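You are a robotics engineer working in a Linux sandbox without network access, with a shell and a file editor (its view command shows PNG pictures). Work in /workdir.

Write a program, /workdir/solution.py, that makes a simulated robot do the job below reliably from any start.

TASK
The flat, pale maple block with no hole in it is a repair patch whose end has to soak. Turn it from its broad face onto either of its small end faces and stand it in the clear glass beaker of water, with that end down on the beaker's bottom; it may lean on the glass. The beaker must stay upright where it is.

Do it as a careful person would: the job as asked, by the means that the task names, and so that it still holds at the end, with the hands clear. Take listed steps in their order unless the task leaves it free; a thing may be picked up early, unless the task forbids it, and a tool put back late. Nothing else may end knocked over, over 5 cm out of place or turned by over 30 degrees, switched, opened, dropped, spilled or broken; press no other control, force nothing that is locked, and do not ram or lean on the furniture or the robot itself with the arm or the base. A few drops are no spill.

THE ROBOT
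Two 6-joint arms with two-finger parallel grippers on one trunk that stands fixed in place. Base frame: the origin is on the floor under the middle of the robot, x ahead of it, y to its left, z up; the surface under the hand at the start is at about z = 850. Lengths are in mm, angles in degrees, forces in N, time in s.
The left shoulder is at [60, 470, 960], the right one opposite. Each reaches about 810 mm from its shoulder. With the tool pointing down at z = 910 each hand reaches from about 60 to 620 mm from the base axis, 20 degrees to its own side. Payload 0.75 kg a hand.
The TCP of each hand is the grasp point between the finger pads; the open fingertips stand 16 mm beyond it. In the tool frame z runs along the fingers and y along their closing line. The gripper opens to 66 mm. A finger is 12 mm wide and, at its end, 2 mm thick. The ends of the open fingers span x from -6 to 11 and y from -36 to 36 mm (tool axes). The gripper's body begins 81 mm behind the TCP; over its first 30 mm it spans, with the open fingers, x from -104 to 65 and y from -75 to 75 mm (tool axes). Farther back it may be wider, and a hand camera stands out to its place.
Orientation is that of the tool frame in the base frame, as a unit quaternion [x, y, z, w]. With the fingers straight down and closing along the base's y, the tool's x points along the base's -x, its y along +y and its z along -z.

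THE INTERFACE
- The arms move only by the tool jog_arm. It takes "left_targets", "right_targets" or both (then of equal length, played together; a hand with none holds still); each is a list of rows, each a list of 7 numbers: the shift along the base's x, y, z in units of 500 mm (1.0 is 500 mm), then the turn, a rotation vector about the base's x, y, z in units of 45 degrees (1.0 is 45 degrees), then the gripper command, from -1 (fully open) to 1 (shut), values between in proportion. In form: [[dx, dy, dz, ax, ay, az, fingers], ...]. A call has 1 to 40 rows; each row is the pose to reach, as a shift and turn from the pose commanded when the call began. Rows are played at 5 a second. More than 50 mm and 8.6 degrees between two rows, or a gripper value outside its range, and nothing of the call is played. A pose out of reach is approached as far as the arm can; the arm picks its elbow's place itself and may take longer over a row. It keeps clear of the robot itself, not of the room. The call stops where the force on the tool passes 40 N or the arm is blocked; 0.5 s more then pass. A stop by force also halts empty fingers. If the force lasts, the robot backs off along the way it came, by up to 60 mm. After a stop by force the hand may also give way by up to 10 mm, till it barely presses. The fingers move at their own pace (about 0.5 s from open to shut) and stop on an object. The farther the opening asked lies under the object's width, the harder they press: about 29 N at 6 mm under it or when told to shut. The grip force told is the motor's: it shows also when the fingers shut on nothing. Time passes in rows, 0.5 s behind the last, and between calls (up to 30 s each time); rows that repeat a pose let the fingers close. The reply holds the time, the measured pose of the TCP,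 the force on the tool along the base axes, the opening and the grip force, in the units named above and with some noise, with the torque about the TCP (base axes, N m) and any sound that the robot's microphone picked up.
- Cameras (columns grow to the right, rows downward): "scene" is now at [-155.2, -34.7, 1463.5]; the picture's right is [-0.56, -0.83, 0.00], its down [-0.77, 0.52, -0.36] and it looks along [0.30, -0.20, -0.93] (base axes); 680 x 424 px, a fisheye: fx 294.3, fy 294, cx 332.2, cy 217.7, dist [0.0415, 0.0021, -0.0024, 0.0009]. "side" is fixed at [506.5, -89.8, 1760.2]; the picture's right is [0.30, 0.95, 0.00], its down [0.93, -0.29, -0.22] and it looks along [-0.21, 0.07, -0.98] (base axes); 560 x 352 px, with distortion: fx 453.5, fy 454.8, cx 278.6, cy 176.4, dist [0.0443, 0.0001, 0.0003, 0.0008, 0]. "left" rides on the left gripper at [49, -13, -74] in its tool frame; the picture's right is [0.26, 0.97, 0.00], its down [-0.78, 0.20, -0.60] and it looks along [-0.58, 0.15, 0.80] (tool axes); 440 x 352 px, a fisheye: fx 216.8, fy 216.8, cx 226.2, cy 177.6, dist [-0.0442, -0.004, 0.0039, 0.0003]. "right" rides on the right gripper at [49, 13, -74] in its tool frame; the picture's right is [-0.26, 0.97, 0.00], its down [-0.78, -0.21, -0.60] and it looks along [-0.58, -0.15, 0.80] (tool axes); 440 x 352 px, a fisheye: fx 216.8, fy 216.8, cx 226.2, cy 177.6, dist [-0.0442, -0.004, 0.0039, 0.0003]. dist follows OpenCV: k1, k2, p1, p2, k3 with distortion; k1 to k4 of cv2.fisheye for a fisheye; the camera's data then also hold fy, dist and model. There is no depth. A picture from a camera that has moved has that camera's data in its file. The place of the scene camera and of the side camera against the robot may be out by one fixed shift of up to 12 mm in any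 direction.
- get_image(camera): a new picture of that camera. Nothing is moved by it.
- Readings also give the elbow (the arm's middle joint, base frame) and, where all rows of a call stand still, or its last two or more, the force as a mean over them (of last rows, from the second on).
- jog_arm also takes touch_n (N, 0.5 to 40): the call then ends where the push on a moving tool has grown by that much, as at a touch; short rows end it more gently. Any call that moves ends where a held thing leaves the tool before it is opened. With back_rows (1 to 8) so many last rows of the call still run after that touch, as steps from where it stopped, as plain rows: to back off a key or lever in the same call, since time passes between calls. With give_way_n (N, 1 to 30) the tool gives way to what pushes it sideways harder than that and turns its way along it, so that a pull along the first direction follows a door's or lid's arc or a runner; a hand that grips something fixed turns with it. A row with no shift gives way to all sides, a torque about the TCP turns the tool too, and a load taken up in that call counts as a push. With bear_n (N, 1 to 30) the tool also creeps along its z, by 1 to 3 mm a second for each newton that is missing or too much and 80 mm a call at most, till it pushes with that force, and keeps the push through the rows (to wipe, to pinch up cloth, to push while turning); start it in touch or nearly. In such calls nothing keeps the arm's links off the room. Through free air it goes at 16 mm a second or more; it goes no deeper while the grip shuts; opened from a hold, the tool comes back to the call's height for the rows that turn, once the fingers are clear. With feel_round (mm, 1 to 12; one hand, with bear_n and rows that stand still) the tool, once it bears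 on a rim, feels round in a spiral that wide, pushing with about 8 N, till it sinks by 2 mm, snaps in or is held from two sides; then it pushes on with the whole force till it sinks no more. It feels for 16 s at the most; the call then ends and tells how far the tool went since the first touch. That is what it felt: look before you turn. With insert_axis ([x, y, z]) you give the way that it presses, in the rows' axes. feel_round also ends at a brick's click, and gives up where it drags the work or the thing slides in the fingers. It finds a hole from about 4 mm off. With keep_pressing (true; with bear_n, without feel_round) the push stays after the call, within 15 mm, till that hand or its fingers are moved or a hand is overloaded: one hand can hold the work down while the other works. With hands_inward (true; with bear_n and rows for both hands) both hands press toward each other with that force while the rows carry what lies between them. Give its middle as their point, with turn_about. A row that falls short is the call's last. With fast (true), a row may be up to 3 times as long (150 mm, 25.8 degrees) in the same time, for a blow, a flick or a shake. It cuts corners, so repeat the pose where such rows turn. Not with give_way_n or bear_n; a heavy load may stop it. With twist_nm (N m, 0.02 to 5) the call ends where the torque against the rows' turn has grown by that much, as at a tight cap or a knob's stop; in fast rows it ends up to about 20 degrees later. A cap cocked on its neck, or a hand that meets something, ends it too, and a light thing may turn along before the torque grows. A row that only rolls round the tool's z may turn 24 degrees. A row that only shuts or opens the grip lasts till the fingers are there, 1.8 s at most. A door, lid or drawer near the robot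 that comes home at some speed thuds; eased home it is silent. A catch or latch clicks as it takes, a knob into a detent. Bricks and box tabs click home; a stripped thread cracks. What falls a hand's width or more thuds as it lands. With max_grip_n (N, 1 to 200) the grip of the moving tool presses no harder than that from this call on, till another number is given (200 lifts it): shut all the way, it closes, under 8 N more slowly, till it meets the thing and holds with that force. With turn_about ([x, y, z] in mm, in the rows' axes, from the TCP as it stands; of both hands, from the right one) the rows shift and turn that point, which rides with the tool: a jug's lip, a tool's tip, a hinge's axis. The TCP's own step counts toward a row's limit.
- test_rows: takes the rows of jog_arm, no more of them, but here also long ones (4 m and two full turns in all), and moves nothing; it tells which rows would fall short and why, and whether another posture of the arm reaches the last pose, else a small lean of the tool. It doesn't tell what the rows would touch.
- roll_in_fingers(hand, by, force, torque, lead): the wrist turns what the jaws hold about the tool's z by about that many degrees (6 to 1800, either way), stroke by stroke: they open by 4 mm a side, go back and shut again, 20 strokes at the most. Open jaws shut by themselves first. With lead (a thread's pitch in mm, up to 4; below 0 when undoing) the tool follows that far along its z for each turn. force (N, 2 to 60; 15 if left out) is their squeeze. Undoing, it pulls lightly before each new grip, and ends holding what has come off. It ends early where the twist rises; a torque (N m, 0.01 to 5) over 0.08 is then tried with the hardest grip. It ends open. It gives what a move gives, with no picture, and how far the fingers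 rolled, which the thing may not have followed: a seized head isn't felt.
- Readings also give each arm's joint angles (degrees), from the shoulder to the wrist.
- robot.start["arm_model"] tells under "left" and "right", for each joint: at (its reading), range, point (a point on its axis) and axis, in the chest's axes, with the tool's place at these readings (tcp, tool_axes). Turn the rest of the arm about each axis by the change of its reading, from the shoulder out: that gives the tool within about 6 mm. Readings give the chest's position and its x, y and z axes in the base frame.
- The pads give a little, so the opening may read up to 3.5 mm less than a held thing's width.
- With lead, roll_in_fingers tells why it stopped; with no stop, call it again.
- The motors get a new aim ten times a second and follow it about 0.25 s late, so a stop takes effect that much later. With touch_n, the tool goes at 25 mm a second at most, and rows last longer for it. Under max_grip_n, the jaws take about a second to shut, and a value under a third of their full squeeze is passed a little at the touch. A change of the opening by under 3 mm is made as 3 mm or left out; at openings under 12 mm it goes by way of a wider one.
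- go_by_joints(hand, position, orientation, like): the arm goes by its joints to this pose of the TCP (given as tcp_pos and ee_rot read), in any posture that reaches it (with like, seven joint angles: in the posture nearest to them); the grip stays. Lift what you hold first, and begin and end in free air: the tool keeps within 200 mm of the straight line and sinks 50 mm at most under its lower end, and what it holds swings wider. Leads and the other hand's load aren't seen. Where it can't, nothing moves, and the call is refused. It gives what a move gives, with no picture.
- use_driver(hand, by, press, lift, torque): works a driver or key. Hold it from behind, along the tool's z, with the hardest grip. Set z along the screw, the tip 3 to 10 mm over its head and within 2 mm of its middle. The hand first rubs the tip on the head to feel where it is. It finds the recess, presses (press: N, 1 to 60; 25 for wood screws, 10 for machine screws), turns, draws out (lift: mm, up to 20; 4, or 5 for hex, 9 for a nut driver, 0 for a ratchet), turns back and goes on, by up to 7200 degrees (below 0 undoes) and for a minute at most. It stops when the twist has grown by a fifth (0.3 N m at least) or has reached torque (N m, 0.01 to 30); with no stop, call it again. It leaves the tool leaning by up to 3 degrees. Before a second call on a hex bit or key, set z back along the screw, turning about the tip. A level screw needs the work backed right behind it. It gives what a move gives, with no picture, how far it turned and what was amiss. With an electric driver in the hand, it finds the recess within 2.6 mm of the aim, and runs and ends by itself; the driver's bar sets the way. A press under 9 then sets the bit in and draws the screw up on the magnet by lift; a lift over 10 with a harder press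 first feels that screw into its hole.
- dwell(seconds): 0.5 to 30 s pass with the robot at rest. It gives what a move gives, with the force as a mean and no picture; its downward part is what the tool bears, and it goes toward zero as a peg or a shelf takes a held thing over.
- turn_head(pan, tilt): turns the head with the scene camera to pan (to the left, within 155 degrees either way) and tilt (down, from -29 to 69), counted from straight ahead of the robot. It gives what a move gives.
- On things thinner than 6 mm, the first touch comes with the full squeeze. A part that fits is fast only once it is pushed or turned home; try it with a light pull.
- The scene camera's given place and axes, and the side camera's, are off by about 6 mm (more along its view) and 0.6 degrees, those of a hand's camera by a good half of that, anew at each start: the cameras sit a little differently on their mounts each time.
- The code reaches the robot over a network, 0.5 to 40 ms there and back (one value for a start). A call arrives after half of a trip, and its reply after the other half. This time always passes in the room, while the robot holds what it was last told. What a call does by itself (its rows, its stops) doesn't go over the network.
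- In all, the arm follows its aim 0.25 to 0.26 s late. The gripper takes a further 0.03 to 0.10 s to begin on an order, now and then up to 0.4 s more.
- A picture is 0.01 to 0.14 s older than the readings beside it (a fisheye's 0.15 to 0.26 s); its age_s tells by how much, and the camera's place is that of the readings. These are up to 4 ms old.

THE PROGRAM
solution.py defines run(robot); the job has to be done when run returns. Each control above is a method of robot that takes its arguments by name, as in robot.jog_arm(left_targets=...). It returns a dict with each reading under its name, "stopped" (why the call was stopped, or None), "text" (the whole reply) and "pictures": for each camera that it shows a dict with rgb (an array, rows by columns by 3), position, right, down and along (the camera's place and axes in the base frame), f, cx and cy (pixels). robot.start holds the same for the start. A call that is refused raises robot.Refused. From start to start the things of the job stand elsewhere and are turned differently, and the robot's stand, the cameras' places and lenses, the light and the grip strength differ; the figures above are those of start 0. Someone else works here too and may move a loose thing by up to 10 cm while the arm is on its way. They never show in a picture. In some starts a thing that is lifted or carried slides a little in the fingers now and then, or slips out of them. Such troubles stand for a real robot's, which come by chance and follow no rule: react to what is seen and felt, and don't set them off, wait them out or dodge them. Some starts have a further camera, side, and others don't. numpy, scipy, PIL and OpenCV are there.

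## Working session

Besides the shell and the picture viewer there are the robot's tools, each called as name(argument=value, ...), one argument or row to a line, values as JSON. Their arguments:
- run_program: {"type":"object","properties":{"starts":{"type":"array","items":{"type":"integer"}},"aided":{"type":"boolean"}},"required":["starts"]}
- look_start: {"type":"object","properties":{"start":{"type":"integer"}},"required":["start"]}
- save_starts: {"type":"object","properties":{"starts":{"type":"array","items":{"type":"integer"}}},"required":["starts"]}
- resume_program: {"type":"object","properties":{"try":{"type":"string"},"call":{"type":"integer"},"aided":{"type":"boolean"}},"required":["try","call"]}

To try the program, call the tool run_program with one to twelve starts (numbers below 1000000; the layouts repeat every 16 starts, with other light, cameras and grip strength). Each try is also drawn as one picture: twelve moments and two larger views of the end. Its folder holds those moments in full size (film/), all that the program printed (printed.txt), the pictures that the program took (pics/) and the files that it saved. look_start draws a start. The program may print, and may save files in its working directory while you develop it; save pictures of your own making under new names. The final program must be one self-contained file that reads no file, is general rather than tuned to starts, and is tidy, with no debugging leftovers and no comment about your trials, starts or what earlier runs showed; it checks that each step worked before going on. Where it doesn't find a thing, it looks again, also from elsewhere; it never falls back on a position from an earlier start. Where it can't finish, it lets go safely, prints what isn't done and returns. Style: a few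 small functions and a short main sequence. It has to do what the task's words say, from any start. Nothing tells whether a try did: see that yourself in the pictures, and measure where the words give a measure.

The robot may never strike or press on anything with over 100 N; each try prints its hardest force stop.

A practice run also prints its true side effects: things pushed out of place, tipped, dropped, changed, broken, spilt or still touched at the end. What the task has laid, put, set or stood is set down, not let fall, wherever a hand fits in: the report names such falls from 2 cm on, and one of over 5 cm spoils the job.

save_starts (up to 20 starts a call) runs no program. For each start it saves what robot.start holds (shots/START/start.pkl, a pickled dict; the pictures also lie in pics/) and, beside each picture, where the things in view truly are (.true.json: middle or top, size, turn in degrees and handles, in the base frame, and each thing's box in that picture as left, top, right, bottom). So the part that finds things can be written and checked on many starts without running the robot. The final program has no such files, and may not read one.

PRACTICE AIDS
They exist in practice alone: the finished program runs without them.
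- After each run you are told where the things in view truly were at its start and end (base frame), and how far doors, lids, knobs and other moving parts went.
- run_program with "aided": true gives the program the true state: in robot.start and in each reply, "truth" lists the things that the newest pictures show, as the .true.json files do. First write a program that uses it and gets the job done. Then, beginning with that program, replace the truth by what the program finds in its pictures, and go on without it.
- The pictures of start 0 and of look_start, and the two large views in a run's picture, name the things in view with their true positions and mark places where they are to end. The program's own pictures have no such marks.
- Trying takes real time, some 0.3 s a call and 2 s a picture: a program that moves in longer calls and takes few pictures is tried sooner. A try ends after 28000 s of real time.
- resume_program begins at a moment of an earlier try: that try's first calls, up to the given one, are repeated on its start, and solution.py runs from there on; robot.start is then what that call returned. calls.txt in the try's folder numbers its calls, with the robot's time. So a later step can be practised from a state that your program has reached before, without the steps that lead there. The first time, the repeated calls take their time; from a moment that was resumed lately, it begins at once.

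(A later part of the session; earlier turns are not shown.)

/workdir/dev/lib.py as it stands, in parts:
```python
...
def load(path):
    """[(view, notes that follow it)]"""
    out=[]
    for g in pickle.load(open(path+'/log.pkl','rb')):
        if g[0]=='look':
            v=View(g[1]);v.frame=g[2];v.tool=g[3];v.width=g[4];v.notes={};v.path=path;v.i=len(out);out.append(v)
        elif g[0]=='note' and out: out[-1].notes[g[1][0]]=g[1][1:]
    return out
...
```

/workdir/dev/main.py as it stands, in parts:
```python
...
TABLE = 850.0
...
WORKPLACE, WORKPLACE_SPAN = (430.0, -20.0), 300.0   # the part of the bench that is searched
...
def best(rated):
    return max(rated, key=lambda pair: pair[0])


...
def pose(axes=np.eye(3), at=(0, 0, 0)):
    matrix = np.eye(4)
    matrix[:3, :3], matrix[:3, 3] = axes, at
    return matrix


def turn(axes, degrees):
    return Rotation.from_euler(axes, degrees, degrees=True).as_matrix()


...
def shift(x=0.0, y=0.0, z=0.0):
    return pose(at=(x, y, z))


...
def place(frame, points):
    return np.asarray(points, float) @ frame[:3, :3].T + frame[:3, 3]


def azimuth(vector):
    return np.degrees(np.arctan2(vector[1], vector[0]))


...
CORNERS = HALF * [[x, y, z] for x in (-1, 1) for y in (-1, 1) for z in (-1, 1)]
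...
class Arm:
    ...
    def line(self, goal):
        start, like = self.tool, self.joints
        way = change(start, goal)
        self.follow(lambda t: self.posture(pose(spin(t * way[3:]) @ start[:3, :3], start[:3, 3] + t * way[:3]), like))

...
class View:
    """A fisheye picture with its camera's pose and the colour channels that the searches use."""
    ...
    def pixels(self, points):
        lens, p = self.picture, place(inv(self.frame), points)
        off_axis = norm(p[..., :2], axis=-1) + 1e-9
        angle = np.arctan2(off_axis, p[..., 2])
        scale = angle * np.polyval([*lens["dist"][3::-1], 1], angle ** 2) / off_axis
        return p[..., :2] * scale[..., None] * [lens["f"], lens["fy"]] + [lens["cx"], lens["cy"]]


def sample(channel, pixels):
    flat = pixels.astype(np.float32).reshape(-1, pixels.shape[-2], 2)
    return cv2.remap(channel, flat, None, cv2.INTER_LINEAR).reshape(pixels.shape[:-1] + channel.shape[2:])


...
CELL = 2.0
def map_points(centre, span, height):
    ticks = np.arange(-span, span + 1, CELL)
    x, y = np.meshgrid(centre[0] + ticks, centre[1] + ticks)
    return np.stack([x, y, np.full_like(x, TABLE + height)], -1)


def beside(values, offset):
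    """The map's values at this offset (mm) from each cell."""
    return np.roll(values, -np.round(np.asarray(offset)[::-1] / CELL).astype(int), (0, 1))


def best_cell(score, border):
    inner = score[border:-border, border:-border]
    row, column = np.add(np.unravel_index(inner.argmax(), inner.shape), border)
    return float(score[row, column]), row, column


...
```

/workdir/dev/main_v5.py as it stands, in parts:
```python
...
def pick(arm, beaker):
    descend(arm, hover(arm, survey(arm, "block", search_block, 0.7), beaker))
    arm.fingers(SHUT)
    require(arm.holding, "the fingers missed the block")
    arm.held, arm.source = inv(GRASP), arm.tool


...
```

run_program(
  starts=[310,311,312,313,314,315,316,317,318,319,320,321],
  aided=true,
)

```text
start 310: the program ran to its end; ended at 316 s after 130 calls; force stops 0; side effects: none; picture: runs/043_start310/film.png
truly, at the start (base frame, mm): maple repair patch middle [530.0, -62.0, 856.0], turned 30.0 degrees; lab beaker middle [349.0, -8.0, 897.0], turned 21.0 degrees
truly, at the end (base frame, mm): maple repair patch middle [423.0, -257.0, 856.0], turned -138.0 degrees; lab beaker middle [349.0, -8.0, 897.0], turned 21.0 degrees
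block ([530.0, -62.0, 856.0], 30.0, 0) beaker [349.0, -8.0, 897.0] 0
block ([444.0, -213.0, 905.0], -3.0, 90) beaker [349.0, -8.0, 897.0] 0
ease 26.067041288340583
block ([444.0, -211.0, 880.0], -178.0, 90) beaker [349.0, -8.0, 897.0] 0
block ([513.0, -208.0, 880.0], 179.0, 90) beaker [349.0, -8.0, 897.0] 0
block ([394.0, -122.0, 880.0], -94.0, 90) beaker [349.0, -8.0, 897.0] 0
   stopped in row 7 (right hand): the held thing left the tool; the commanded pose is now the measured one
block ([393.0, -127.0, 880.0], -89.0, 90) beaker [349.0, -8.0, 897.0] 0
block ([401.0, -232.0, 880.0], -138.0, 90) beaker [349.0, -8.0, 897.0] 0
  topple to [ 425. -259.  856.]
block ([423.0, -257.0, 856.0], -138.0, 180) beaker [349.0, -8.0, 897.0] 0

start 311: the program ran to its end; ended at 351 s after 136 calls; force stops 0; side effects: none; picture: runs/043_start311/film.png
truly, at the start (base frame, mm): maple repair patch middle [511.0, -171.0, 856.0], turned -135.0 degrees; lab beaker middle [328.0, 22.0, 897.0], turned 136.0 degrees
truly, at the end (base frame, mm): maple repair patch middle [377.0, -140.0, 856.0], turned 130.0 degrees; lab beaker middle [328.0, 22.0, 897.0], turned 136.0 degrees
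block ([511.0, -171.0, 856.0], -135.0, 0) beaker [328.0, 22.0, 897.0] 0
block ([419.0, -213.0, 905.0], -2.0, 90) beaker [328.0, 22.0, 897.0] 0
ease 31.68745105800997
block ([436.0, -238.0, 880.0], 73.0, 90) beaker [328.0, 22.0, 897.0] 0
block ([451.0, -111.0, 880.0], -24.0, 90) beaker [328.0, 22.0, 897.0] 0
block ([468.0, -66.0, 880.0], 16.0, 90) beaker [328.0, 22.0, 897.0] 0
block ([502.0, -219.0, 880.0], 137.0, 90) beaker [328.0, 22.0, 897.0] 0
block ([404.0, -117.0, 880.0], 130.0, 90) beaker [328.0, 22.0, 897.0] 0
  topple to [ 376. -140.  856.]
block ([377.0, -140.0, 856.0], 130.0, 180) beaker [328.0, 22.0, 897.0] 0

start 312: the program ran to its end; ended at 349 s after 143 calls; force stops 0; side effects: none; picture: runs/043_start312/film.png
truly, at the start (base frame, mm): maple repair patch middle [386.0, -119.0, 856.0], turned 28.0 degrees; lab beaker middle [423.0, 125.0, 897.0], turned -125.0 degrees
truly, at the end (base frame, mm): maple repair patch middle [508.0, -177.0, 856.0], turned 176.0 degrees; lab beaker middle [423.0, 125.0, 897.0], turned -125.0 degrees
block ([386.0, -119.0, 856.0], 28.0, 0) beaker [423.0, 125.0, 897.0] 0
   the block has moved
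block ([474.0, -154.0, 856.0], 30.0, 0) beaker [423.0, 125.0, 897.0] 0
block ([433.0, -217.0, 905.0], -78.0, 90) beaker [423.0, 125.0, 897.0] 0
ease 28.4741191481872
block ([442.0, -209.0, 880.0], 171.0, 90) beaker [423.0, 125.0, 897.0] 0
block ([455.0, -109.0, 880.0], -123.0, 90) beaker [423.0, 125.0, 897.0] 0
block ([424.0, -163.0, 880.0], 150.0, 90) beaker [423.0, 125.0, 897.0] 0
block ([512.0, -144.0, 880.0], -131.0, 90) beaker [423.0, 125.0, 897.0] 0
block ([505.0, -213.0, 880.0], 176.0, 90) beaker [423.0, 125.0, 897.0] 0
  topple to [ 508. -177.  856.]
block ([508.0, -177.0, 856.0], 176.0, 0) beaker [423.0, 125.0, 897.0] 0

start 313: the program ran to its end; ended at 338 s after 132 calls; force stops 0; side effects: maple patch on the floor; maple patch was dropped, not set down; picture: runs/043_start313/film.png
truly, at the start (base frame, mm): maple repair patch middle [438.0, -141.0, 856.0], turned -103.0 degrees; lab beaker middle [431.0, 44.0, 897.0], turned 138.0 degrees
truly, at the end (base frame, mm): maple repair patch middle [280.0, 30.0, 32.0], turned 46.0 degrees; lab beaker middle [431.0, 44.0, 897.0], turned 138.0 degrees
block ([438.0, -141.0, 856.0], -103.0, 0) beaker [431.0, 44.0, 897.0] 0
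block ([431.0, -212.0, 905.0], 156.0, 90) beaker [431.0, 44.0, 897.0] 0
ease 29.523988854565147
block ([454.0, -244.0, 880.0], 77.0, 90) beaker [431.0, 44.0, 897.0] 0
block ([447.0, -250.0, 880.0], 99.0, 90) beaker [431.0, 44.0, 897.0] 0
block ([426.0, -211.0, 880.0], -2.0, 90) beaker [431.0, 44.0, 897.0] 0
block ([455.0, -162.0, 880.0], 9.0, 90) beaker [431.0, 44.0, 897.0] 0
block ([325.0, 0.0, 880.0], 106.0, 90) beaker [431.0, 44.0, 897.0] 0
  topple to [290. -10. 856.]
block ([280.0, 30.0, 32.0], 46.0, 154) beaker [431.0, 44.0, 897.0] 0
lost

start 314: the program ran to its end; ended at 350 s after 134 calls; force stops 0; side effects: maple patch on the floor; picture: runs/043_start314/film.png
truly, at the start (base frame, mm): maple repair patch middle [380.0, -109.0, 856.0], turned -100.0 degrees; lab beaker middle [420.0, 15.0, 897.0], turned -143.0 degrees
truly, at the end (base frame, mm): maple repair patch middle [163.0, -268.0, 6.0], turned 152.0 degrees; lab beaker middle [420.0, 15.0, 897.0], turned -143.0 degrees
block ([380.0, -109.0, 856.0], -100.0, 0) beaker [420.0, 15.0, 897.0] 0
block ([427.0, -213.0, 905.0], -15.0, 90) beaker [420.0, 15.0, 897.0] 0
ease 30.376181275190433
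block ([447.0, -242.0, 880.0], 74.0, 90) beaker [420.0, 15.0, 897.0] 0
block ([473.0, -137.0, 880.0], 78.0, 90) beaker [420.0, 15.0, 897.0] 0
block ([484.0, -110.0, 880.0], 16.0, 90) beaker [420.0, 15.0, 897.0] 0
block ([386.0, -199.0, 880.0], 98.0, 90) beaker [420.0, 15.0, 897.0] 0
block ([314.0, -188.0, 880.0], 134.0, 90) beaker [420.0, 15.0, 897.0] 0
  topple to [ 288. -213.  856.]
block ([163.0, -268.0, 6.0], 152.0, 180) beaker [420.0, 15.0, 897.0] 0
lost

start 315: the program ran to its end; ended at 328 s after 131 calls; force stops 0; side effects: none; picture: runs/043_start315/film.png
truly, at the start (base frame, mm): maple repair patch middle [291.0, -203.0, 856.0], turned -55.0 degrees; lab beaker middle [391.0, 49.0, 897.0], turned 92.0 degrees
truly, at the end (base frame, mm): maple repair patch middle [462.0, -111.0, 856.0], turned 174.0 degrees; lab beaker middle [391.0, 49.0, 897.0], turned 92.0 degrees
block ([291.0, -203.0, 856.0], -55.0, 0) beaker [391.0, 49.0, 897.0] 0
block ([427.0, -214.0, 905.0], -96.0, 90) beaker [391.0, 49.0, 897.0] 0
ease 29.32913820216018
block ([425.0, -210.0, 880.0], 175.0, 90) beaker [391.0, 49.0, 897.0] 0
block ([323.0, -96.0, 880.0], -86.0, 90) beaker [391.0, 49.0, 897.0] 0
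block ([406.0, -232.0, 880.0], -89.0, 90) beaker [391.0, 49.0, 897.0] 0
block ([353.0, -135.0, 880.0], -177.0, 90) beaker [391.0, 49.0, 897.0] 0
block ([466.0, -77.0, 880.0], 174.0, 90) beaker [391.0, 49.0, 897.0] 0
  topple to [ 462. -113.  856.]
block ([462.0, -111.0, 856.0], 174.0, 180) beaker [391.0, 49.0, 897.0] 0

start 316: the program ran to its end; ended at 265 s after 99 calls; force stops 0; side effects: maple patch on the floor; picture: runs/043_start316/film.png
truly, at the start (base frame, mm): maple repair patch middle [353.0, -69.0, 856.0], turned 174.0 degrees; lab beaker middle [493.0, 127.0, 897.0], turned 28.0 degrees
truly, at the end (base frame, mm): maple repair patch middle [150.0, -256.0, 6.0], turned 57.0 degrees; lab beaker middle [493.0, 127.0, 897.0], turned 28.0 degrees
block ([353.0, -69.0, 856.0], 174.0, 0) beaker [493.0, 127.0, 897.0] 0
block ([430.0, -217.0, 905.0], 83.0, 90) beaker [493.0, 127.0, 897.0] 0
ease 29.003009732701187
block ([434.0, -210.0, 880.0], -5.0, 90) beaker [493.0, 127.0, 897.0] 0
block ([406.0, -79.0, 880.0], -55.0, 90) beaker [493.0, 127.0, 897.0] 0
block ([324.0, -76.0, 880.0], 121.0, 90) beaker [493.0, 127.0, 897.0] 0
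block ([150.0, -256.0, 6.0], 57.0, 180) beaker [493.0, 127.0, 897.0] 0
lost

start 317: the program ran to its end; ended at 219 s after 108 calls; force stops 0; side effects: none; picture: runs/043_start317/film.png
truly, at the start (base frame, mm): maple repair patch middle [354.0, -193.0, 856.0], turned 21.0 degrees; lab beaker middle [365.0, 7.0, 897.0], turned 166.0 degrees
truly, at the end (base frame, mm): maple repair patch middle [440.0, -270.0, 880.0], turned -107.0 degrees; lab beaker middle [365.0, 7.0, 897.0], turned 166.0 degrees
block ([354.0, -193.0, 856.0], 21.0, 0) beaker [365.0, 7.0, 897.0] 0
   the block has moved
block ([375.0, -239.0, 856.0], 19.0, 0) beaker [365.0, 7.0, 897.0] 0
   stopped in row 12 (right hand): the held thing left the tool; the commanded pose is now the measured one
block ([342.0, -374.0, 856.0], 47.0, 180) beaker [365.0, 7.0, 897.0] 0
   stopped in row 7 (right hand): the held thing left the tool; the commanded pose is now the measured one
block ([341.0, -375.0, 856.0], 47.0, 180) beaker [365.0, 7.0, 897.0] 0
   stopped in row 7 (right hand): the held thing left the tool; the commanded pose is now the measured one
block ([341.0, -375.0, 856.0], 47.0, 180) beaker [365.0, 7.0, 897.0] 0
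block ([428.0, -224.0, 905.0], 161.0, 90) beaker [365.0, 7.0, 897.0] 0
ease 31.67554250342542
no edge

start 318: the program ran to its end; ended at 348 s after 143 calls; force stops 0; side effects: none; picture: runs/043_start318/film.png
truly, at the start (base frame, mm): maple repair patch middle [370.0, -193.0, 856.0], turned 166.0 degrees; lab beaker middle [382.0, 64.0, 897.0], turned 19.0 degrees
truly, at the end (base frame, mm): maple repair patch middle [463.0, -95.0, 856.0], turned 91.0 degrees; lab beaker middle [382.0, 64.0, 897.0], turned 19.0 degrees
truly, parts that move: soldering heat dial turns from -120 (shut) to 120 (open) degrees: -0 at the start, -0 to -0 on the way, -0 at the end
block ([370.0, -193.0, 856.0], 166.0, 0) beaker [382.0, 64.0, 897.0] 0
   the block has moved
block ([443.0, -141.0, 856.0], 175.0, 0) beaker [382.0, 64.0, 897.0] 0
block ([439.0, -211.0, 905.0], -96.0, 90) beaker [382.0, 64.0, 897.0] 0
ease 26.945836069005992
block ([442.0, -211.0, 880.0], -2.0, 90) beaker [382.0, 64.0, 897.0] 0
block ([302.0, -245.0, 880.0], 75.0, 90) beaker [382.0, 64.0, 897.0] 0
block ([460.0, -52.0, 880.0], -12.0, 90) beaker [382.0, 64.0, 897.0] 0
block ([400.0, -207.0, 880.0], 37.0, 90) beaker [382.0, 64.0, 897.0] 0
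block ([497.0, -95.0, 880.0], 91.0, 90) beaker [382.0, 64.0, 897.0] 0
  topple to [461. -96. 856.]
block ([463.0, -95.0, 856.0], 91.0, 0) beaker [382.0, 64.0, 897.0] 0

start 319: the program ran to its end; ended at 337 s after 133 calls; force stops 0; side effects: none; picture: runs/043_start319/film.png
truly, at the start (base frame, mm): maple repair patch middle [266.0, -105.0, 856.0], turned -105.0 degrees; lab beaker middle [372.0, 133.0, 897.0], turned -122.0 degrees
truly, at the end (base frame, mm): maple repair patch middle [437.0, -64.0, 856.0], turned 64.0 degrees; lab beaker middle [372.0, 133.0, 897.0], turned -122.0 degrees
block ([266.0, -105.0, 856.0], -105.0, 0) beaker [372.0, 133.0, 897.0] 0
block ([413.0, -211.0, 905.0], 165.0, 90) beaker [372.0, 133.0, 897.0] 0
ease 32.11476800023054
block ([428.0, -239.0, 880.0], 75.0, 90) beaker [372.0, 133.0, 897.0] 0
block ([325.0, -119.0, 880.0], -29.0, 90) beaker [372.0, 133.0, 897.0] 0
block ([294.0, 5.0, 880.0], 86.0, 90) beaker [372.0, 133.0, 897.0] 0
block ([416.0, 7.0, 880.0], 65.0, 90) beaker [372.0, 133.0, 897.0] 0
block ([405.0, -48.0, 880.0], 64.0, 90) beaker [372.0, 133.0, 897.0] 0
  topple to [437. -64. 856.]
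block ([437.0, -64.0, 856.0], 64.0, 0) beaker [372.0, 133.0, 897.0] 0

start 320: the program ran to its end; ended at 369 s after 146 calls; force stops 0; side effects: none; picture: runs/043_start320/film.png
truly, at the start (base frame, mm): maple repair patch middle [368.0, -114.0, 856.0], turned -30.0 degrees; lab beaker middle [530.0, -28.0, 897.0], turned 76.0 degrees
truly, at the end (base frame, mm): maple repair patch middle [388.0, -36.0, 856.0], turned 66.0 degrees; lab beaker middle [530.0, -28.0, 897.0], turned 76.0 degrees
block ([368.0, -114.0, 856.0], -30.0, 0) beaker [530.0, -28.0, 897.0] 0
   the block has moved
block ([432.0, -111.0, 856.0], -22.0, 0) beaker [530.0, -28.0, 897.0] 0
block ([430.0, -213.0, 905.0], -96.0, 90) beaker [530.0, -28.0, 897.0] 0
ease 28.740568947559794
block ([431.0, -209.0, 880.0], 174.0, 90) beaker [530.0, -28.0, 897.0] 0
block ([329.0, -189.0, 880.0], -50.0, 90) beaker [530.0, -28.0, 897.0] 0
block ([335.0, -222.0, 880.0], 155.0, 90) beaker [530.0, -28.0, 897.0] 0
block ([319.0, -225.0, 880.0], 130.0, 90) beaker [530.0, -28.0, 897.0] 0
block ([356.0, -22.0, 880.0], 66.0, 90) beaker [530.0, -28.0, 897.0] 0
  topple to [389. -37. 856.]
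block ([388.0, -36.0, 856.0], 66.0, 0) beaker [530.0, -28.0, 897.0] 0

start 321: the program ran to its end; ended at 392 s after 151 calls; force stops 0; side effects: none; picture: runs/043_start321/film.png
truly, at the start (base frame, mm): maple repair patch middle [395.0, -110.0, 856.0], turned 84.0 degrees; lab beaker middle [376.0, 80.0, 897.0], turned 74.0 degrees
truly, at the end (base frame, mm): maple repair patch middle [432.0, -218.0, 856.0], turned -166.0 degrees; lab beaker middle [376.0, 80.0, 897.0], turned 74.0 degrees
block ([395.0, -110.0, 856.0], 84.0, 0) beaker [376.0, 80.0, 897.0] 0
   the block has moved
block ([364.0, -39.0, 856.0], 84.0, 0) beaker [376.0, 80.0, 897.0] 0
block ([432.0, -197.0, 905.0], -102.0, 90) beaker [376.0, 80.0, 897.0] 0
ease 27.126127338731436
block ([463.0, -218.0, 880.0], -103.0, 90) beaker [376.0, 80.0, 897.0] 0
block ([464.0, -242.0, 880.0], -43.0, 90) beaker [376.0, 80.0, 897.0] 0
block ([425.0, -192.0, 880.0], -45.0, 90) beaker [376.0, 80.0, 897.0] 0
block ([468.0, -103.0, 880.0], 148.0, 90) beaker [376.0, 80.0, 897.0] 0
block ([442.0, -255.0, 880.0], -166.0, 90) beaker [376.0, 80.0, 897.0] 0
  topple to [ 433. -220.  856.]
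block ([432.0, -218.0, 856.0], -166.0, 180) beaker [376.0, 80.0, 897.0] 0
```

```bash
cd /workdir/dev && cat > t70.py <<'E'
import glob,pickle
from main import *
EDGE=[];OTHER=[]
for f in sorted(glob.glob('../runs/04[0-3]_*/data.pkl')):
    for i,(pic,t,cam) in enumerate(pickle.load(open(f,'rb'))):
        b=next((x for x in t if 'maple' in x['name']),None)
        if b and abs(b['centre'][2]-880)<2: EDGE.append((f.split('/')[2]+f':{i}',pic,b,cam))
        else: OTHER.append((f.split('/')[2]+f':{i}',pic,b,cam))
pickle.dump((EDGE,OTHER),open('edge.pkl','wb')); print(len(EDGE),len(OTHER),sum(e[3]=='right' for e in EDGE))
def tile(E,out,half=32,sc=2.5,cols=8):
    T=[]
    for n,pic,b,cam in E:
        v=View(pic);c=v.pixels(np.array([b['centre']]))[0]
        p=cv2.resize(cv2.getRectSubPix(pic['rgb'],(2*half,2*half),tuple(map(float,c))),None,fx=sc,fy=sc,interpolation=cv2.INTER_CUBIC)
        B=pose(turn('ZX',[b['yaw'],90]),b['centre'])
        for q in (v.pixels(place(B,CORNERS))-c+half)*sc: cv2.circle(p,tuple(int(x) for x in q),1,(0,0,255),-1)
        T.append(p[...,::-1])
    T=T[:len(T)//cols*cols]
    cv2.imwrite(out,np.vstack([np.hstack(T[i:i+cols]) for i in range(0,len(T),cols)]))
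tile([e for e in EDGE if e[3]=='scene'][::3][:56],'../v/edge_scene.png')
tile([e for e in EDGE if e[3]=='right'][::2][:32],'../v/edge_hand.png',half=64,sc=1.25)
# front edge of the bench, from the head pictures
T=[]
for f in sorted(glob.glob('../runs/04[0-3]_*/data.pkl')):
    v=View(pickle.load(open(f,'rb'))[0][0]); P=map_points((400,0),300,0); m=sample(v.rgb,v.pixels(P)).astype(np.uint8)
    m=np.ascontiguousarray(m[40:260,:150]); 
    for x in (200,250,300): cv2.line(m,((x-100)//2,0),((x-100)//2,219),(0,0,255),1)
    T.append(m[...,::-1])
cv2.imwrite('../v/fronts.png',np.vstack([np.hstack(T[i:i+8]) for i in (0,8)]+[np.hstack(T[-8:])]))
E
python3 t70.py
```

```text
252 98 63
```

View /workdir/v/edge_scene.png

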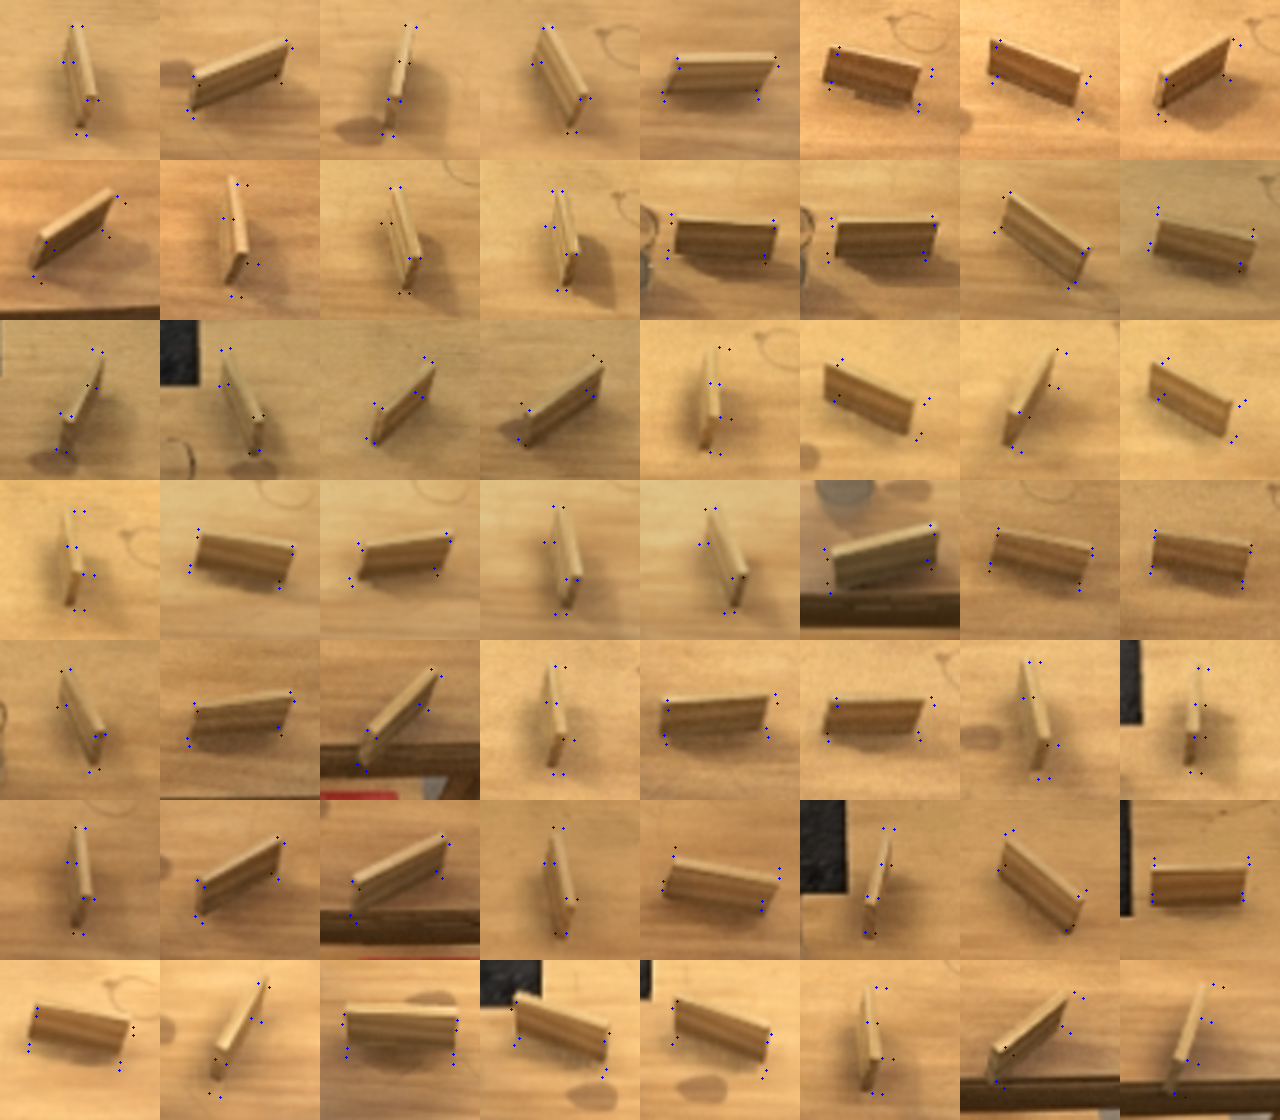

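View /workdir/v/fronts.png

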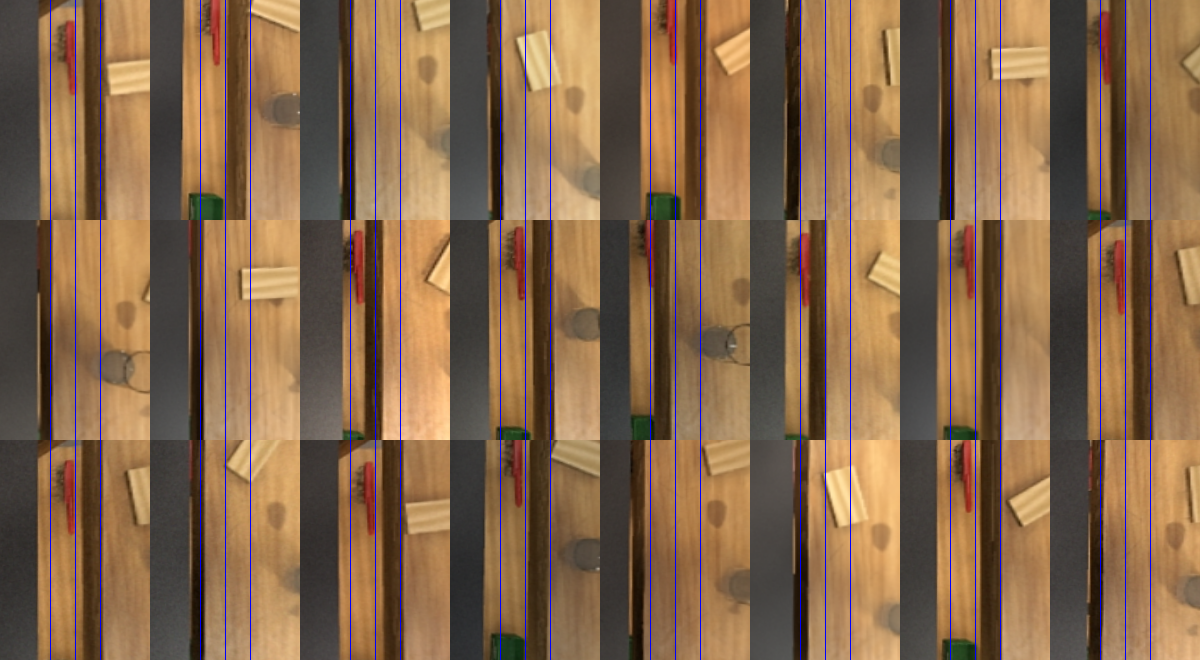

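```bash
cd /workdir/dev && cat > t71.py <<'E'
import glob,pickle,json,sys,time
from main import *
import main
np.set_printoptions(precision=2,suppress=True,linewidth=170)
EDGE,OTHER=pickle.load(open('edge.pkl','rb'))
def ridged(pale, wood):
    sides=[np.clip((pale-beside(pale,[0,y]))/A,-1,1) for y in (-12,12)]
    ridge=wood*(np.minimum(*sides)*W+np.maximum(*sides)*(1-W))
    ends=np.maximum(*(beside(cv2.blur(ridge,(11,1)),[x,0]) for x in (-74,74)))
    thirds=[beside(cv2.blur(ridge,(17,1)),[x,0]) for x in (-34,0,34)]
    return (np.mean(thirds,0)+np.min(thirds,0))/2-E*np.maximum(ends,0)
def search(view,centre,span,ch):
    points=map_points(centre,span+60,60)
    pixels,size,found=view.pixels(points),len(points),[]
    maps,middle=[sample(c,pixels) for c in (ch(view),view.wood)],(size-1)/2
    for angle in range(0,180,5):
        warp=cv2.getRotationMatrix2D((middle,middle),angle,1)
        pale,wood=(cv2.warpAffine(m,warp,(size,size)) for m in maps)
        score,row,column=best_cell(ridged(pale,wood),30)
        frame=pose(turn('z',angle),[centre[0],centre[1],TABLE+30])
        found.append((score,frame@shift((column-middle)*CELL,(row-middle)*CELL)))
    return best(found)
if __name__=='__main__':
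  POS=[(View(p),b) for n,p,b,c in EDGE[::3] if c=='scene']+[(View(p),b) for n,p,b,c in EDGE[3::12] if c=='scene']
  NEG=[View(p) for n,p,b,c in OTHER[::2]]
  for name,ch,A in (('pale',lambda v:v.pale,0.06),('green',lambda v:v.green,0.2),('mix',lambda v:v.pale+0.2*v.green,0.1)):
    for W,E in ((0.7,0.5),):
        P=[];
        for v,b in POS:
            s,T=search(v,WORKPLACE,300,ch); P.append((s,norm(T[:2,3]-b['centre'][:2]),abs((azimuth(T[:3,0])-b['yaw']+90)%180-90)))
        P=np.array(P);ok=(P[:,1]<35)&(P[:,2]<15)
        N=np.array([search(v,WORKPLACE,300,ch)[0] for v in NEG])
        print(name,W,E,'hit',ok.sum(),len(ok),'pos',np.percentile(P[ok,0],[0,5,25,50]),'neg',np.percentile(N,[50,90,100]),flush=True)
E
time python3 t71.py
```

```text
pale 0.7 0.5 hit 29 63 pos [0.69 0.76 0.9  0.98] neg [0.84 1.   1.  ]
green 0.7 0.5 hit 10 63 pos [0.56 0.59 0.63 0.73] neg [0.76 1.   1.  ]
mix 0.7 0.5 hit 25 63 pos [0.57 0.65 0.78 0.91] neg [0.77 1.   1.  ]
real	0m29.769s
user	0m33.989s
sys	0m3.743s
```

```bash
cd /workdir/dev && cat > t72.py <<'E'
from t71 import *
import t71
t71.A,t71.W,t71.E=0.06,0.7,0.5
T=[]
for n,p,b,c in OTHER[::2][:40]:
    v=View(p);s,F=search(v,WORKPLACE,300,lambda v:v.pale)
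    cpx=v.pixels(F[None,:3,3])[0];half,sc=40,2
    im=cv2.resize(cv2.getRectSubPix(p['rgb'],(2*half,2*half),tuple(map(float,cpx))),None,fx=sc,fy=sc,interpolation=cv2.INTER_CUBIC)[...,::-1].copy()
    for q in (v.pixels(place(F,[[-55,0,30],[55,0,30]]))-cpx+half)*sc: cv2.circle(im,tuple(int(x) for x in q),2,(0,0,255),-1)
    cv2.putText(im,f'{s:.2f} {F[0,3]:.0f},{F[1,3]:.0f}',(2,12),0,0.45,(0,255,0),1);T.append(im)
cv2.imwrite('../v/fp.png',np.vstack([np.hstack(T[i:i+8]) for i in range(0,40,8)]))
E
python3 t72.py
```

```text
(no output)
```

View /workdir/v/fp.png

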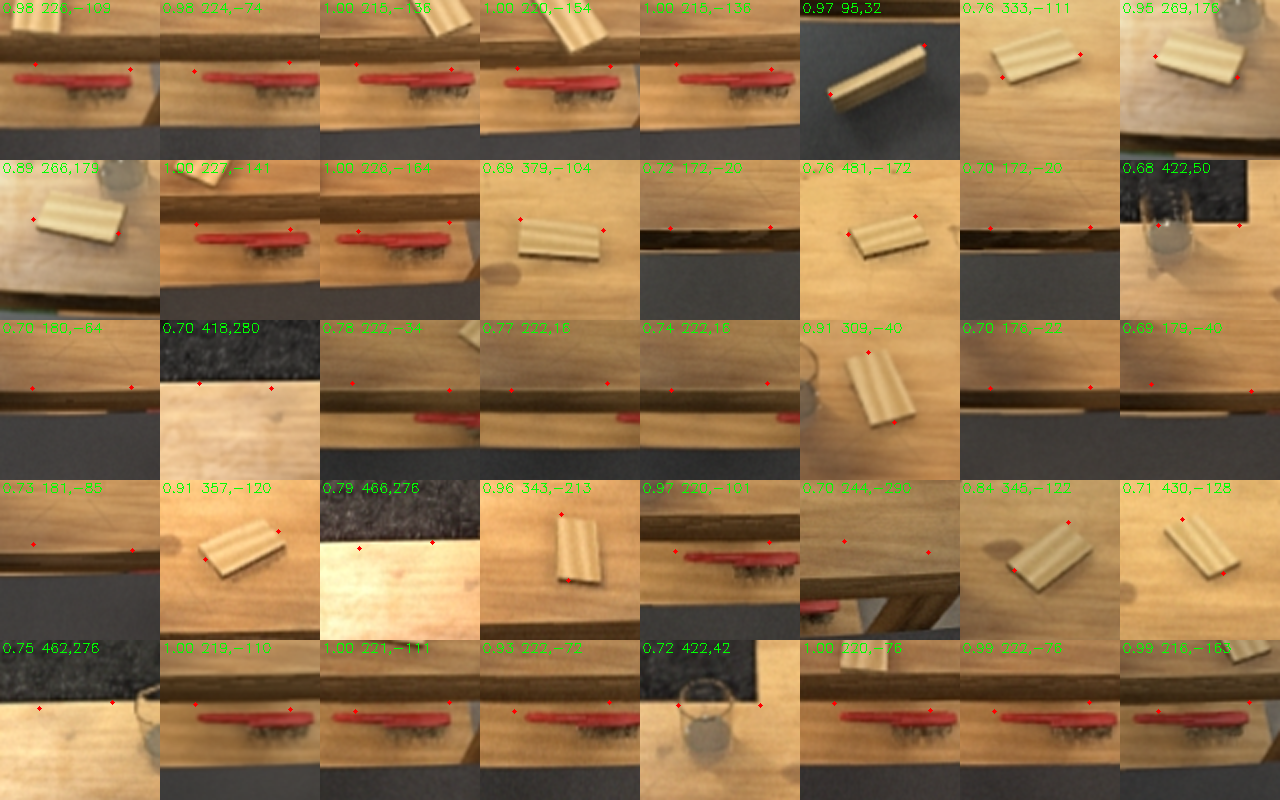

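```bash
cd /workdir/dev && cat > t73.py <<'E'
import glob,pickle,json,sys,time
from main import *
np.set_printoptions(precision=2,suppress=True,linewidth=170)
EDGE,OTHER=pickle.load(open('edge.pkl','rb'))
def cl(v,s): return np.clip(v/s,-1,1)
def long(v,n=45): return cv2.blur(v,(n,1))
def feats(m):
    pale,green,wood,wall,lit,red=m
    F={}
    p=[cl(pale-beside(pale,[0,y]),0.08) for y in (-12,12)]
    g=[cl(green-beside(green,[0,y]),0.25) for y in (-12,12)]
    g2=[cl(green-beside(green,[0,y]),0.25) for y in (-18,18)]
    F['pmin']=long(np.minimum(*p));F['pmax']=long(np.maximum(*p));F['gmin']=long(np.minimum(*g));F['gmax']=long(np.maximum(*g))
    F['g2min']=long(np.minimum(*g2));F['g2max']=long(np.maximum(*g2))
    pb,wb,gb=cv2.blur(pale,(5,3)),cv2.blur(wall,(7,3)),cv2.blur(green,(5,3))
    e=[cl(beside(pb,[44*s,0])-beside(pb,[68*s,0]),0.08) for s in (-1,1)]
    F['emin']=np.minimum(*e);F['emax']=np.maximum(*e)
    w=[cl(beside(wb,[70*s,0])-beside(wb,[42*s,0]),0.3) for s in (-1,1)]
    F['wmin']=np.minimum(*w);F['wmax']=np.maximum(*w)
    w=[cl(beside(gb,[42*s,0])-beside(wb,[42*s,0]),0.4) for s in (-1,1)]
    F['twmax']=np.maximum(*w);F['twmin']=np.minimum(*w)
    F['wood']=long(wood);F['lit']=cv2.blur(lit,(61,21));F['red']=cv2.blur(red,(61,21));F['lit2']=cv2.blur(lit,(71,51))
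    return F
def maps_of(view,centre,span):
    points=map_points(centre,span+60,60);hi,lo=view.pixels(points),view.pixels(points-[0,0,35])
    red=np.float32(view.green*1.2-view.pale-view.green>0.75)
    return [sample(view.pale,hi),sample(view.green,hi),sample(view.wood,hi),sample(view.green,lo),sample(view.lit,hi),sample(red,hi)]
def cands(view,score,truth=None,centre=WORKPLACE,span=300):
    M=maps_of(view,centre,span);size=len(M[0]);middle=(size-1)/2;out=[]
    for angle in range(0,180,5):
        warp=cv2.getRotationMatrix2D((middle,middle),angle,1)
        F=feats([cv2.warpAffine(m,warp,(size,size)) for m in M]);S=score(F)
        for _ in range(2):
            s,r,c=best_cell(S,30)
            T=pose(turn('z',angle),[*centre,TABLE+30])@shift((c-middle)*CELL,(r-middle)*CELL)
            out.append((s,T[0,3],T[1,3],angle,[F[k][r,c] for k in F]));S[max(r-12,0):r+12,max(c-30,0):c+30]=-99
    return out,list(F)
def job(a):
    n,p,b,c,pos=a
    o,names=cands(View(p),lambda F:sum(Wt[k]*F[k] for k in Wt))
    lab=[pos and np.hypot(x-b['centre'][0],y-b['centre'][1])<35 and abs((an-b['yaw']+90)%180-90)<12 for s,x,y,an,f in o]
    near=[pos and np.hypot(x-b['centre'][0],y-b['centre'][1])<70 for s,x,y,an,f in o]
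    return n,c,pos,o,np.array(lab),np.array(near),names
if __name__=='__main__':
    from multiprocessing import Pool
    from scipy.optimize import minimize
    cv2.setNumThreads(1)
    Wt=dict(pmin=1,gmax=1,emin=0.7,wmax=0.7,twmax=0.5,wood=1,red=-3,lit=1)
    items=[(*e,True) for e in EDGE if e[3]=='scene'][::2]+[(*e,False) for e in OTHER]
    for it in range(3):
        with Pool(2) as P: R=P.map(job,items)
        names=R[0][-1]
        if it==0: XP,XN=[],[]
        XP=[];pos=[];neg=[];hit=0;npos=0
        for n,c,ispos,o,lab,near,_ in R:
            S=np.array([x[0] for x in o]);X=np.array([x[4] for x in o])
            if ispos:
                npos+=1;hit+=lab[S.argmax()]
                if lab.any(): XP.append(X[lab][S[lab].argmax()]);pos.append(S[lab].max())
            if 'start302' in n and not ispos: continue
            XN+=list(X[~near][np.argsort(-S[~near])[:12]]);neg.append(S[~near].max())
        print(it,'hit',hit,npos,'pos',np.percentile(pos,[0,5,10,25,50]),'neg',np.percentile(neg,[50,90,99,100]),flush=True)
        A,B=np.array(XP),np.array(XN)
        def loss(w): return np.logaddexp(0,-(A@w[:-1]+w[-1])).mean()+np.logaddexp(0,B@w[:-1]+w[-1]).mean()*5+0.002*np.abs(w[:-1]).sum()+0.0005*(w[:-1]**2).sum()
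        w=minimize(loss,np.zeros(len(names)+1)).x;Wt=dict(zip(names,w[:-1]));print({k:round(float(v),2) for k,v in Wt.items()},w[-1])
    print(names);print(np.percentile(A,[5,25,50],axis=0))
E
time python3 t73.py
```

```text
0 hit 60 95 pos [4.17 4.31 4.49 4.76 5.14] neg [4.99 5.41 5.62 5.63]
{'pmin': 6.14, 'pmax': 7.03, 'gmin': -1.3, 'gmax': 1.88, 'g2min': -1.89, 'g2max': -4.54, 'emin': -1.87, 'emax': 3.14, 'wmin': 2.36, 'wmax': 2.26, 'twmax': 0.95, 'twmin': 0.65, 'wood': 1.11, 'lit': 2.77, 'red': -10.75, 'lit2': 2.87} -20.17094159287175
1 hit 48 95 pos [19.41 20.57 21.14 21.98 22.72] neg [22.75 24.52 27.49 27.84]
{'pmin': 4.98, 'pmax': 5.36, 'gmin': -0.72, 'gmax': -0.26, 'g2min': -1.92, 'g2max': -1.95, 'emin': -0.65, 'emax': 1.67, 'wmin': 2.81, 'wmax': 2.84, 'twmax': 1.92, 'twmin': 0.87, 'wood': 7.79, 'lit': 3.96, 'red': -11.41, 'lit2': 3.47} -29.02650911706307
2 hit 86 95 pos [26.76 28.01 28.54 29.25 30.14] neg [28.78 29.69 30.56 30.64]
{'pmin': 5.62, 'pmax': 5.0, 'gmin': -0.07, 'gmax': 0.14, 'g2min': -2.16, 'g2max': -2.19, 'emin': 0.63, 'emax': 1.67, 'wmin': 3.19, 'wmax': 2.69, 'twmax': 3.11, 'twmin': 0.85, 'wood': 5.39, 'lit': 3.13, 'red': -11.87, 'lit2': 2.6} -26.90799246143966
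['pmin', 'pmax', 'gmin', 'gmax', 'g2min', 'g2max', 'emin', 'emax', 'wmin', 'wmax', 'twmax', 'twmin', 'wood', 'lit', 'red', 'lit2']
[[ 0.11  0.78 -0.11  0.66 -0.17  0.5  -0.43  0.57  0.38  0.89  1.    0.41  1.    1.    0.    1.  ]
 [ 0.4   0.93  0.1   0.81  0.07  0.72  0.03  0.95  0.74  1.    1.    0.69  1.    1.    0.    1.  ]
 [ 0.62  0.99  0.31  0.95  0.25  0.91  0.24  1.    1.    1.    1.    1.    1.    1.    0.    1.  ]]
real	1m53.001s
user	3m33.835s
sys	0m1.022s
```

```bash
cd /workdir/dev && cat > t74.py <<'E'
from t73 import *
import t73
from multiprocessing import Pool
def show(items,R,out,pick):
    T=[]
    for (n,p,b,c,ispos),r in zip(items,R):
        o,lab,near=r[3:6];S=np.array([x[0] for x in o]);i=pick(S,lab,near,ispos)
        if i is None: continue
        s,x,y,an,f=o[i];v=View(p);F=pose(turn('z',an),[x,y,880]);cpx=v.pixels(F[None,:3,3])[0];half,sc=40,2
        im=cv2.resize(cv2.getRectSubPix(p['rgb'],(2*half,2*half),tuple(map(float,cpx))),None,fx=sc,fy=sc,interpolation=cv2.INTER_CUBIC)[...,::-1].copy()
        for q in (v.pixels(place(F,[[-55,0,30],[55,0,30]]))-cpx+half)*sc: cv2.circle(im,tuple(int(x) for x in q),2,(0,0,255),-1)
        cv2.putText(im,f'{s:.2f} {x:.0f},{y:.0f}',(2,12),0,0.45,(0,255,0),1);T.append((s,im))
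    return [im for s,im in sorted(T,key=lambda t:t[0])]
if __name__=='__main__':
    cv2.setNumThreads(1)
    t73.Wt=dict(pmin=1,pmax=1,g2min=-.4,g2max=-.4,emin=.2,emax=.3,wmin=.6,wmax=.6,twmax=.6,twmin=.2,wood=1,lit=.6,red=-2.4,lit2=.6)
    items=[(*e,True) for e in EDGE if e[3]=='scene'][::2]+[(*e,False) for e in OTHER if e[2] and e[2]['centre'][2]==856]
    with Pool(2) as P: R=P.map(job,items)
    N=show(items,R,'',lambda S,lab,near,p:np.where(~near,S,-99).argmax())[::-1][:48:2]
    Pp=show(items,R,'',lambda S,lab,near,p:np.where(lab,S,-99).argmax() if lab.any() else None)[:16]
    T=N+Pp
    cv2.imwrite('../v/fp.png',np.vstack([np.hstack(T[i:i+8]) for i in range(0,40,8)]))
E
python3 t74.py
```

```text
(no output)
```

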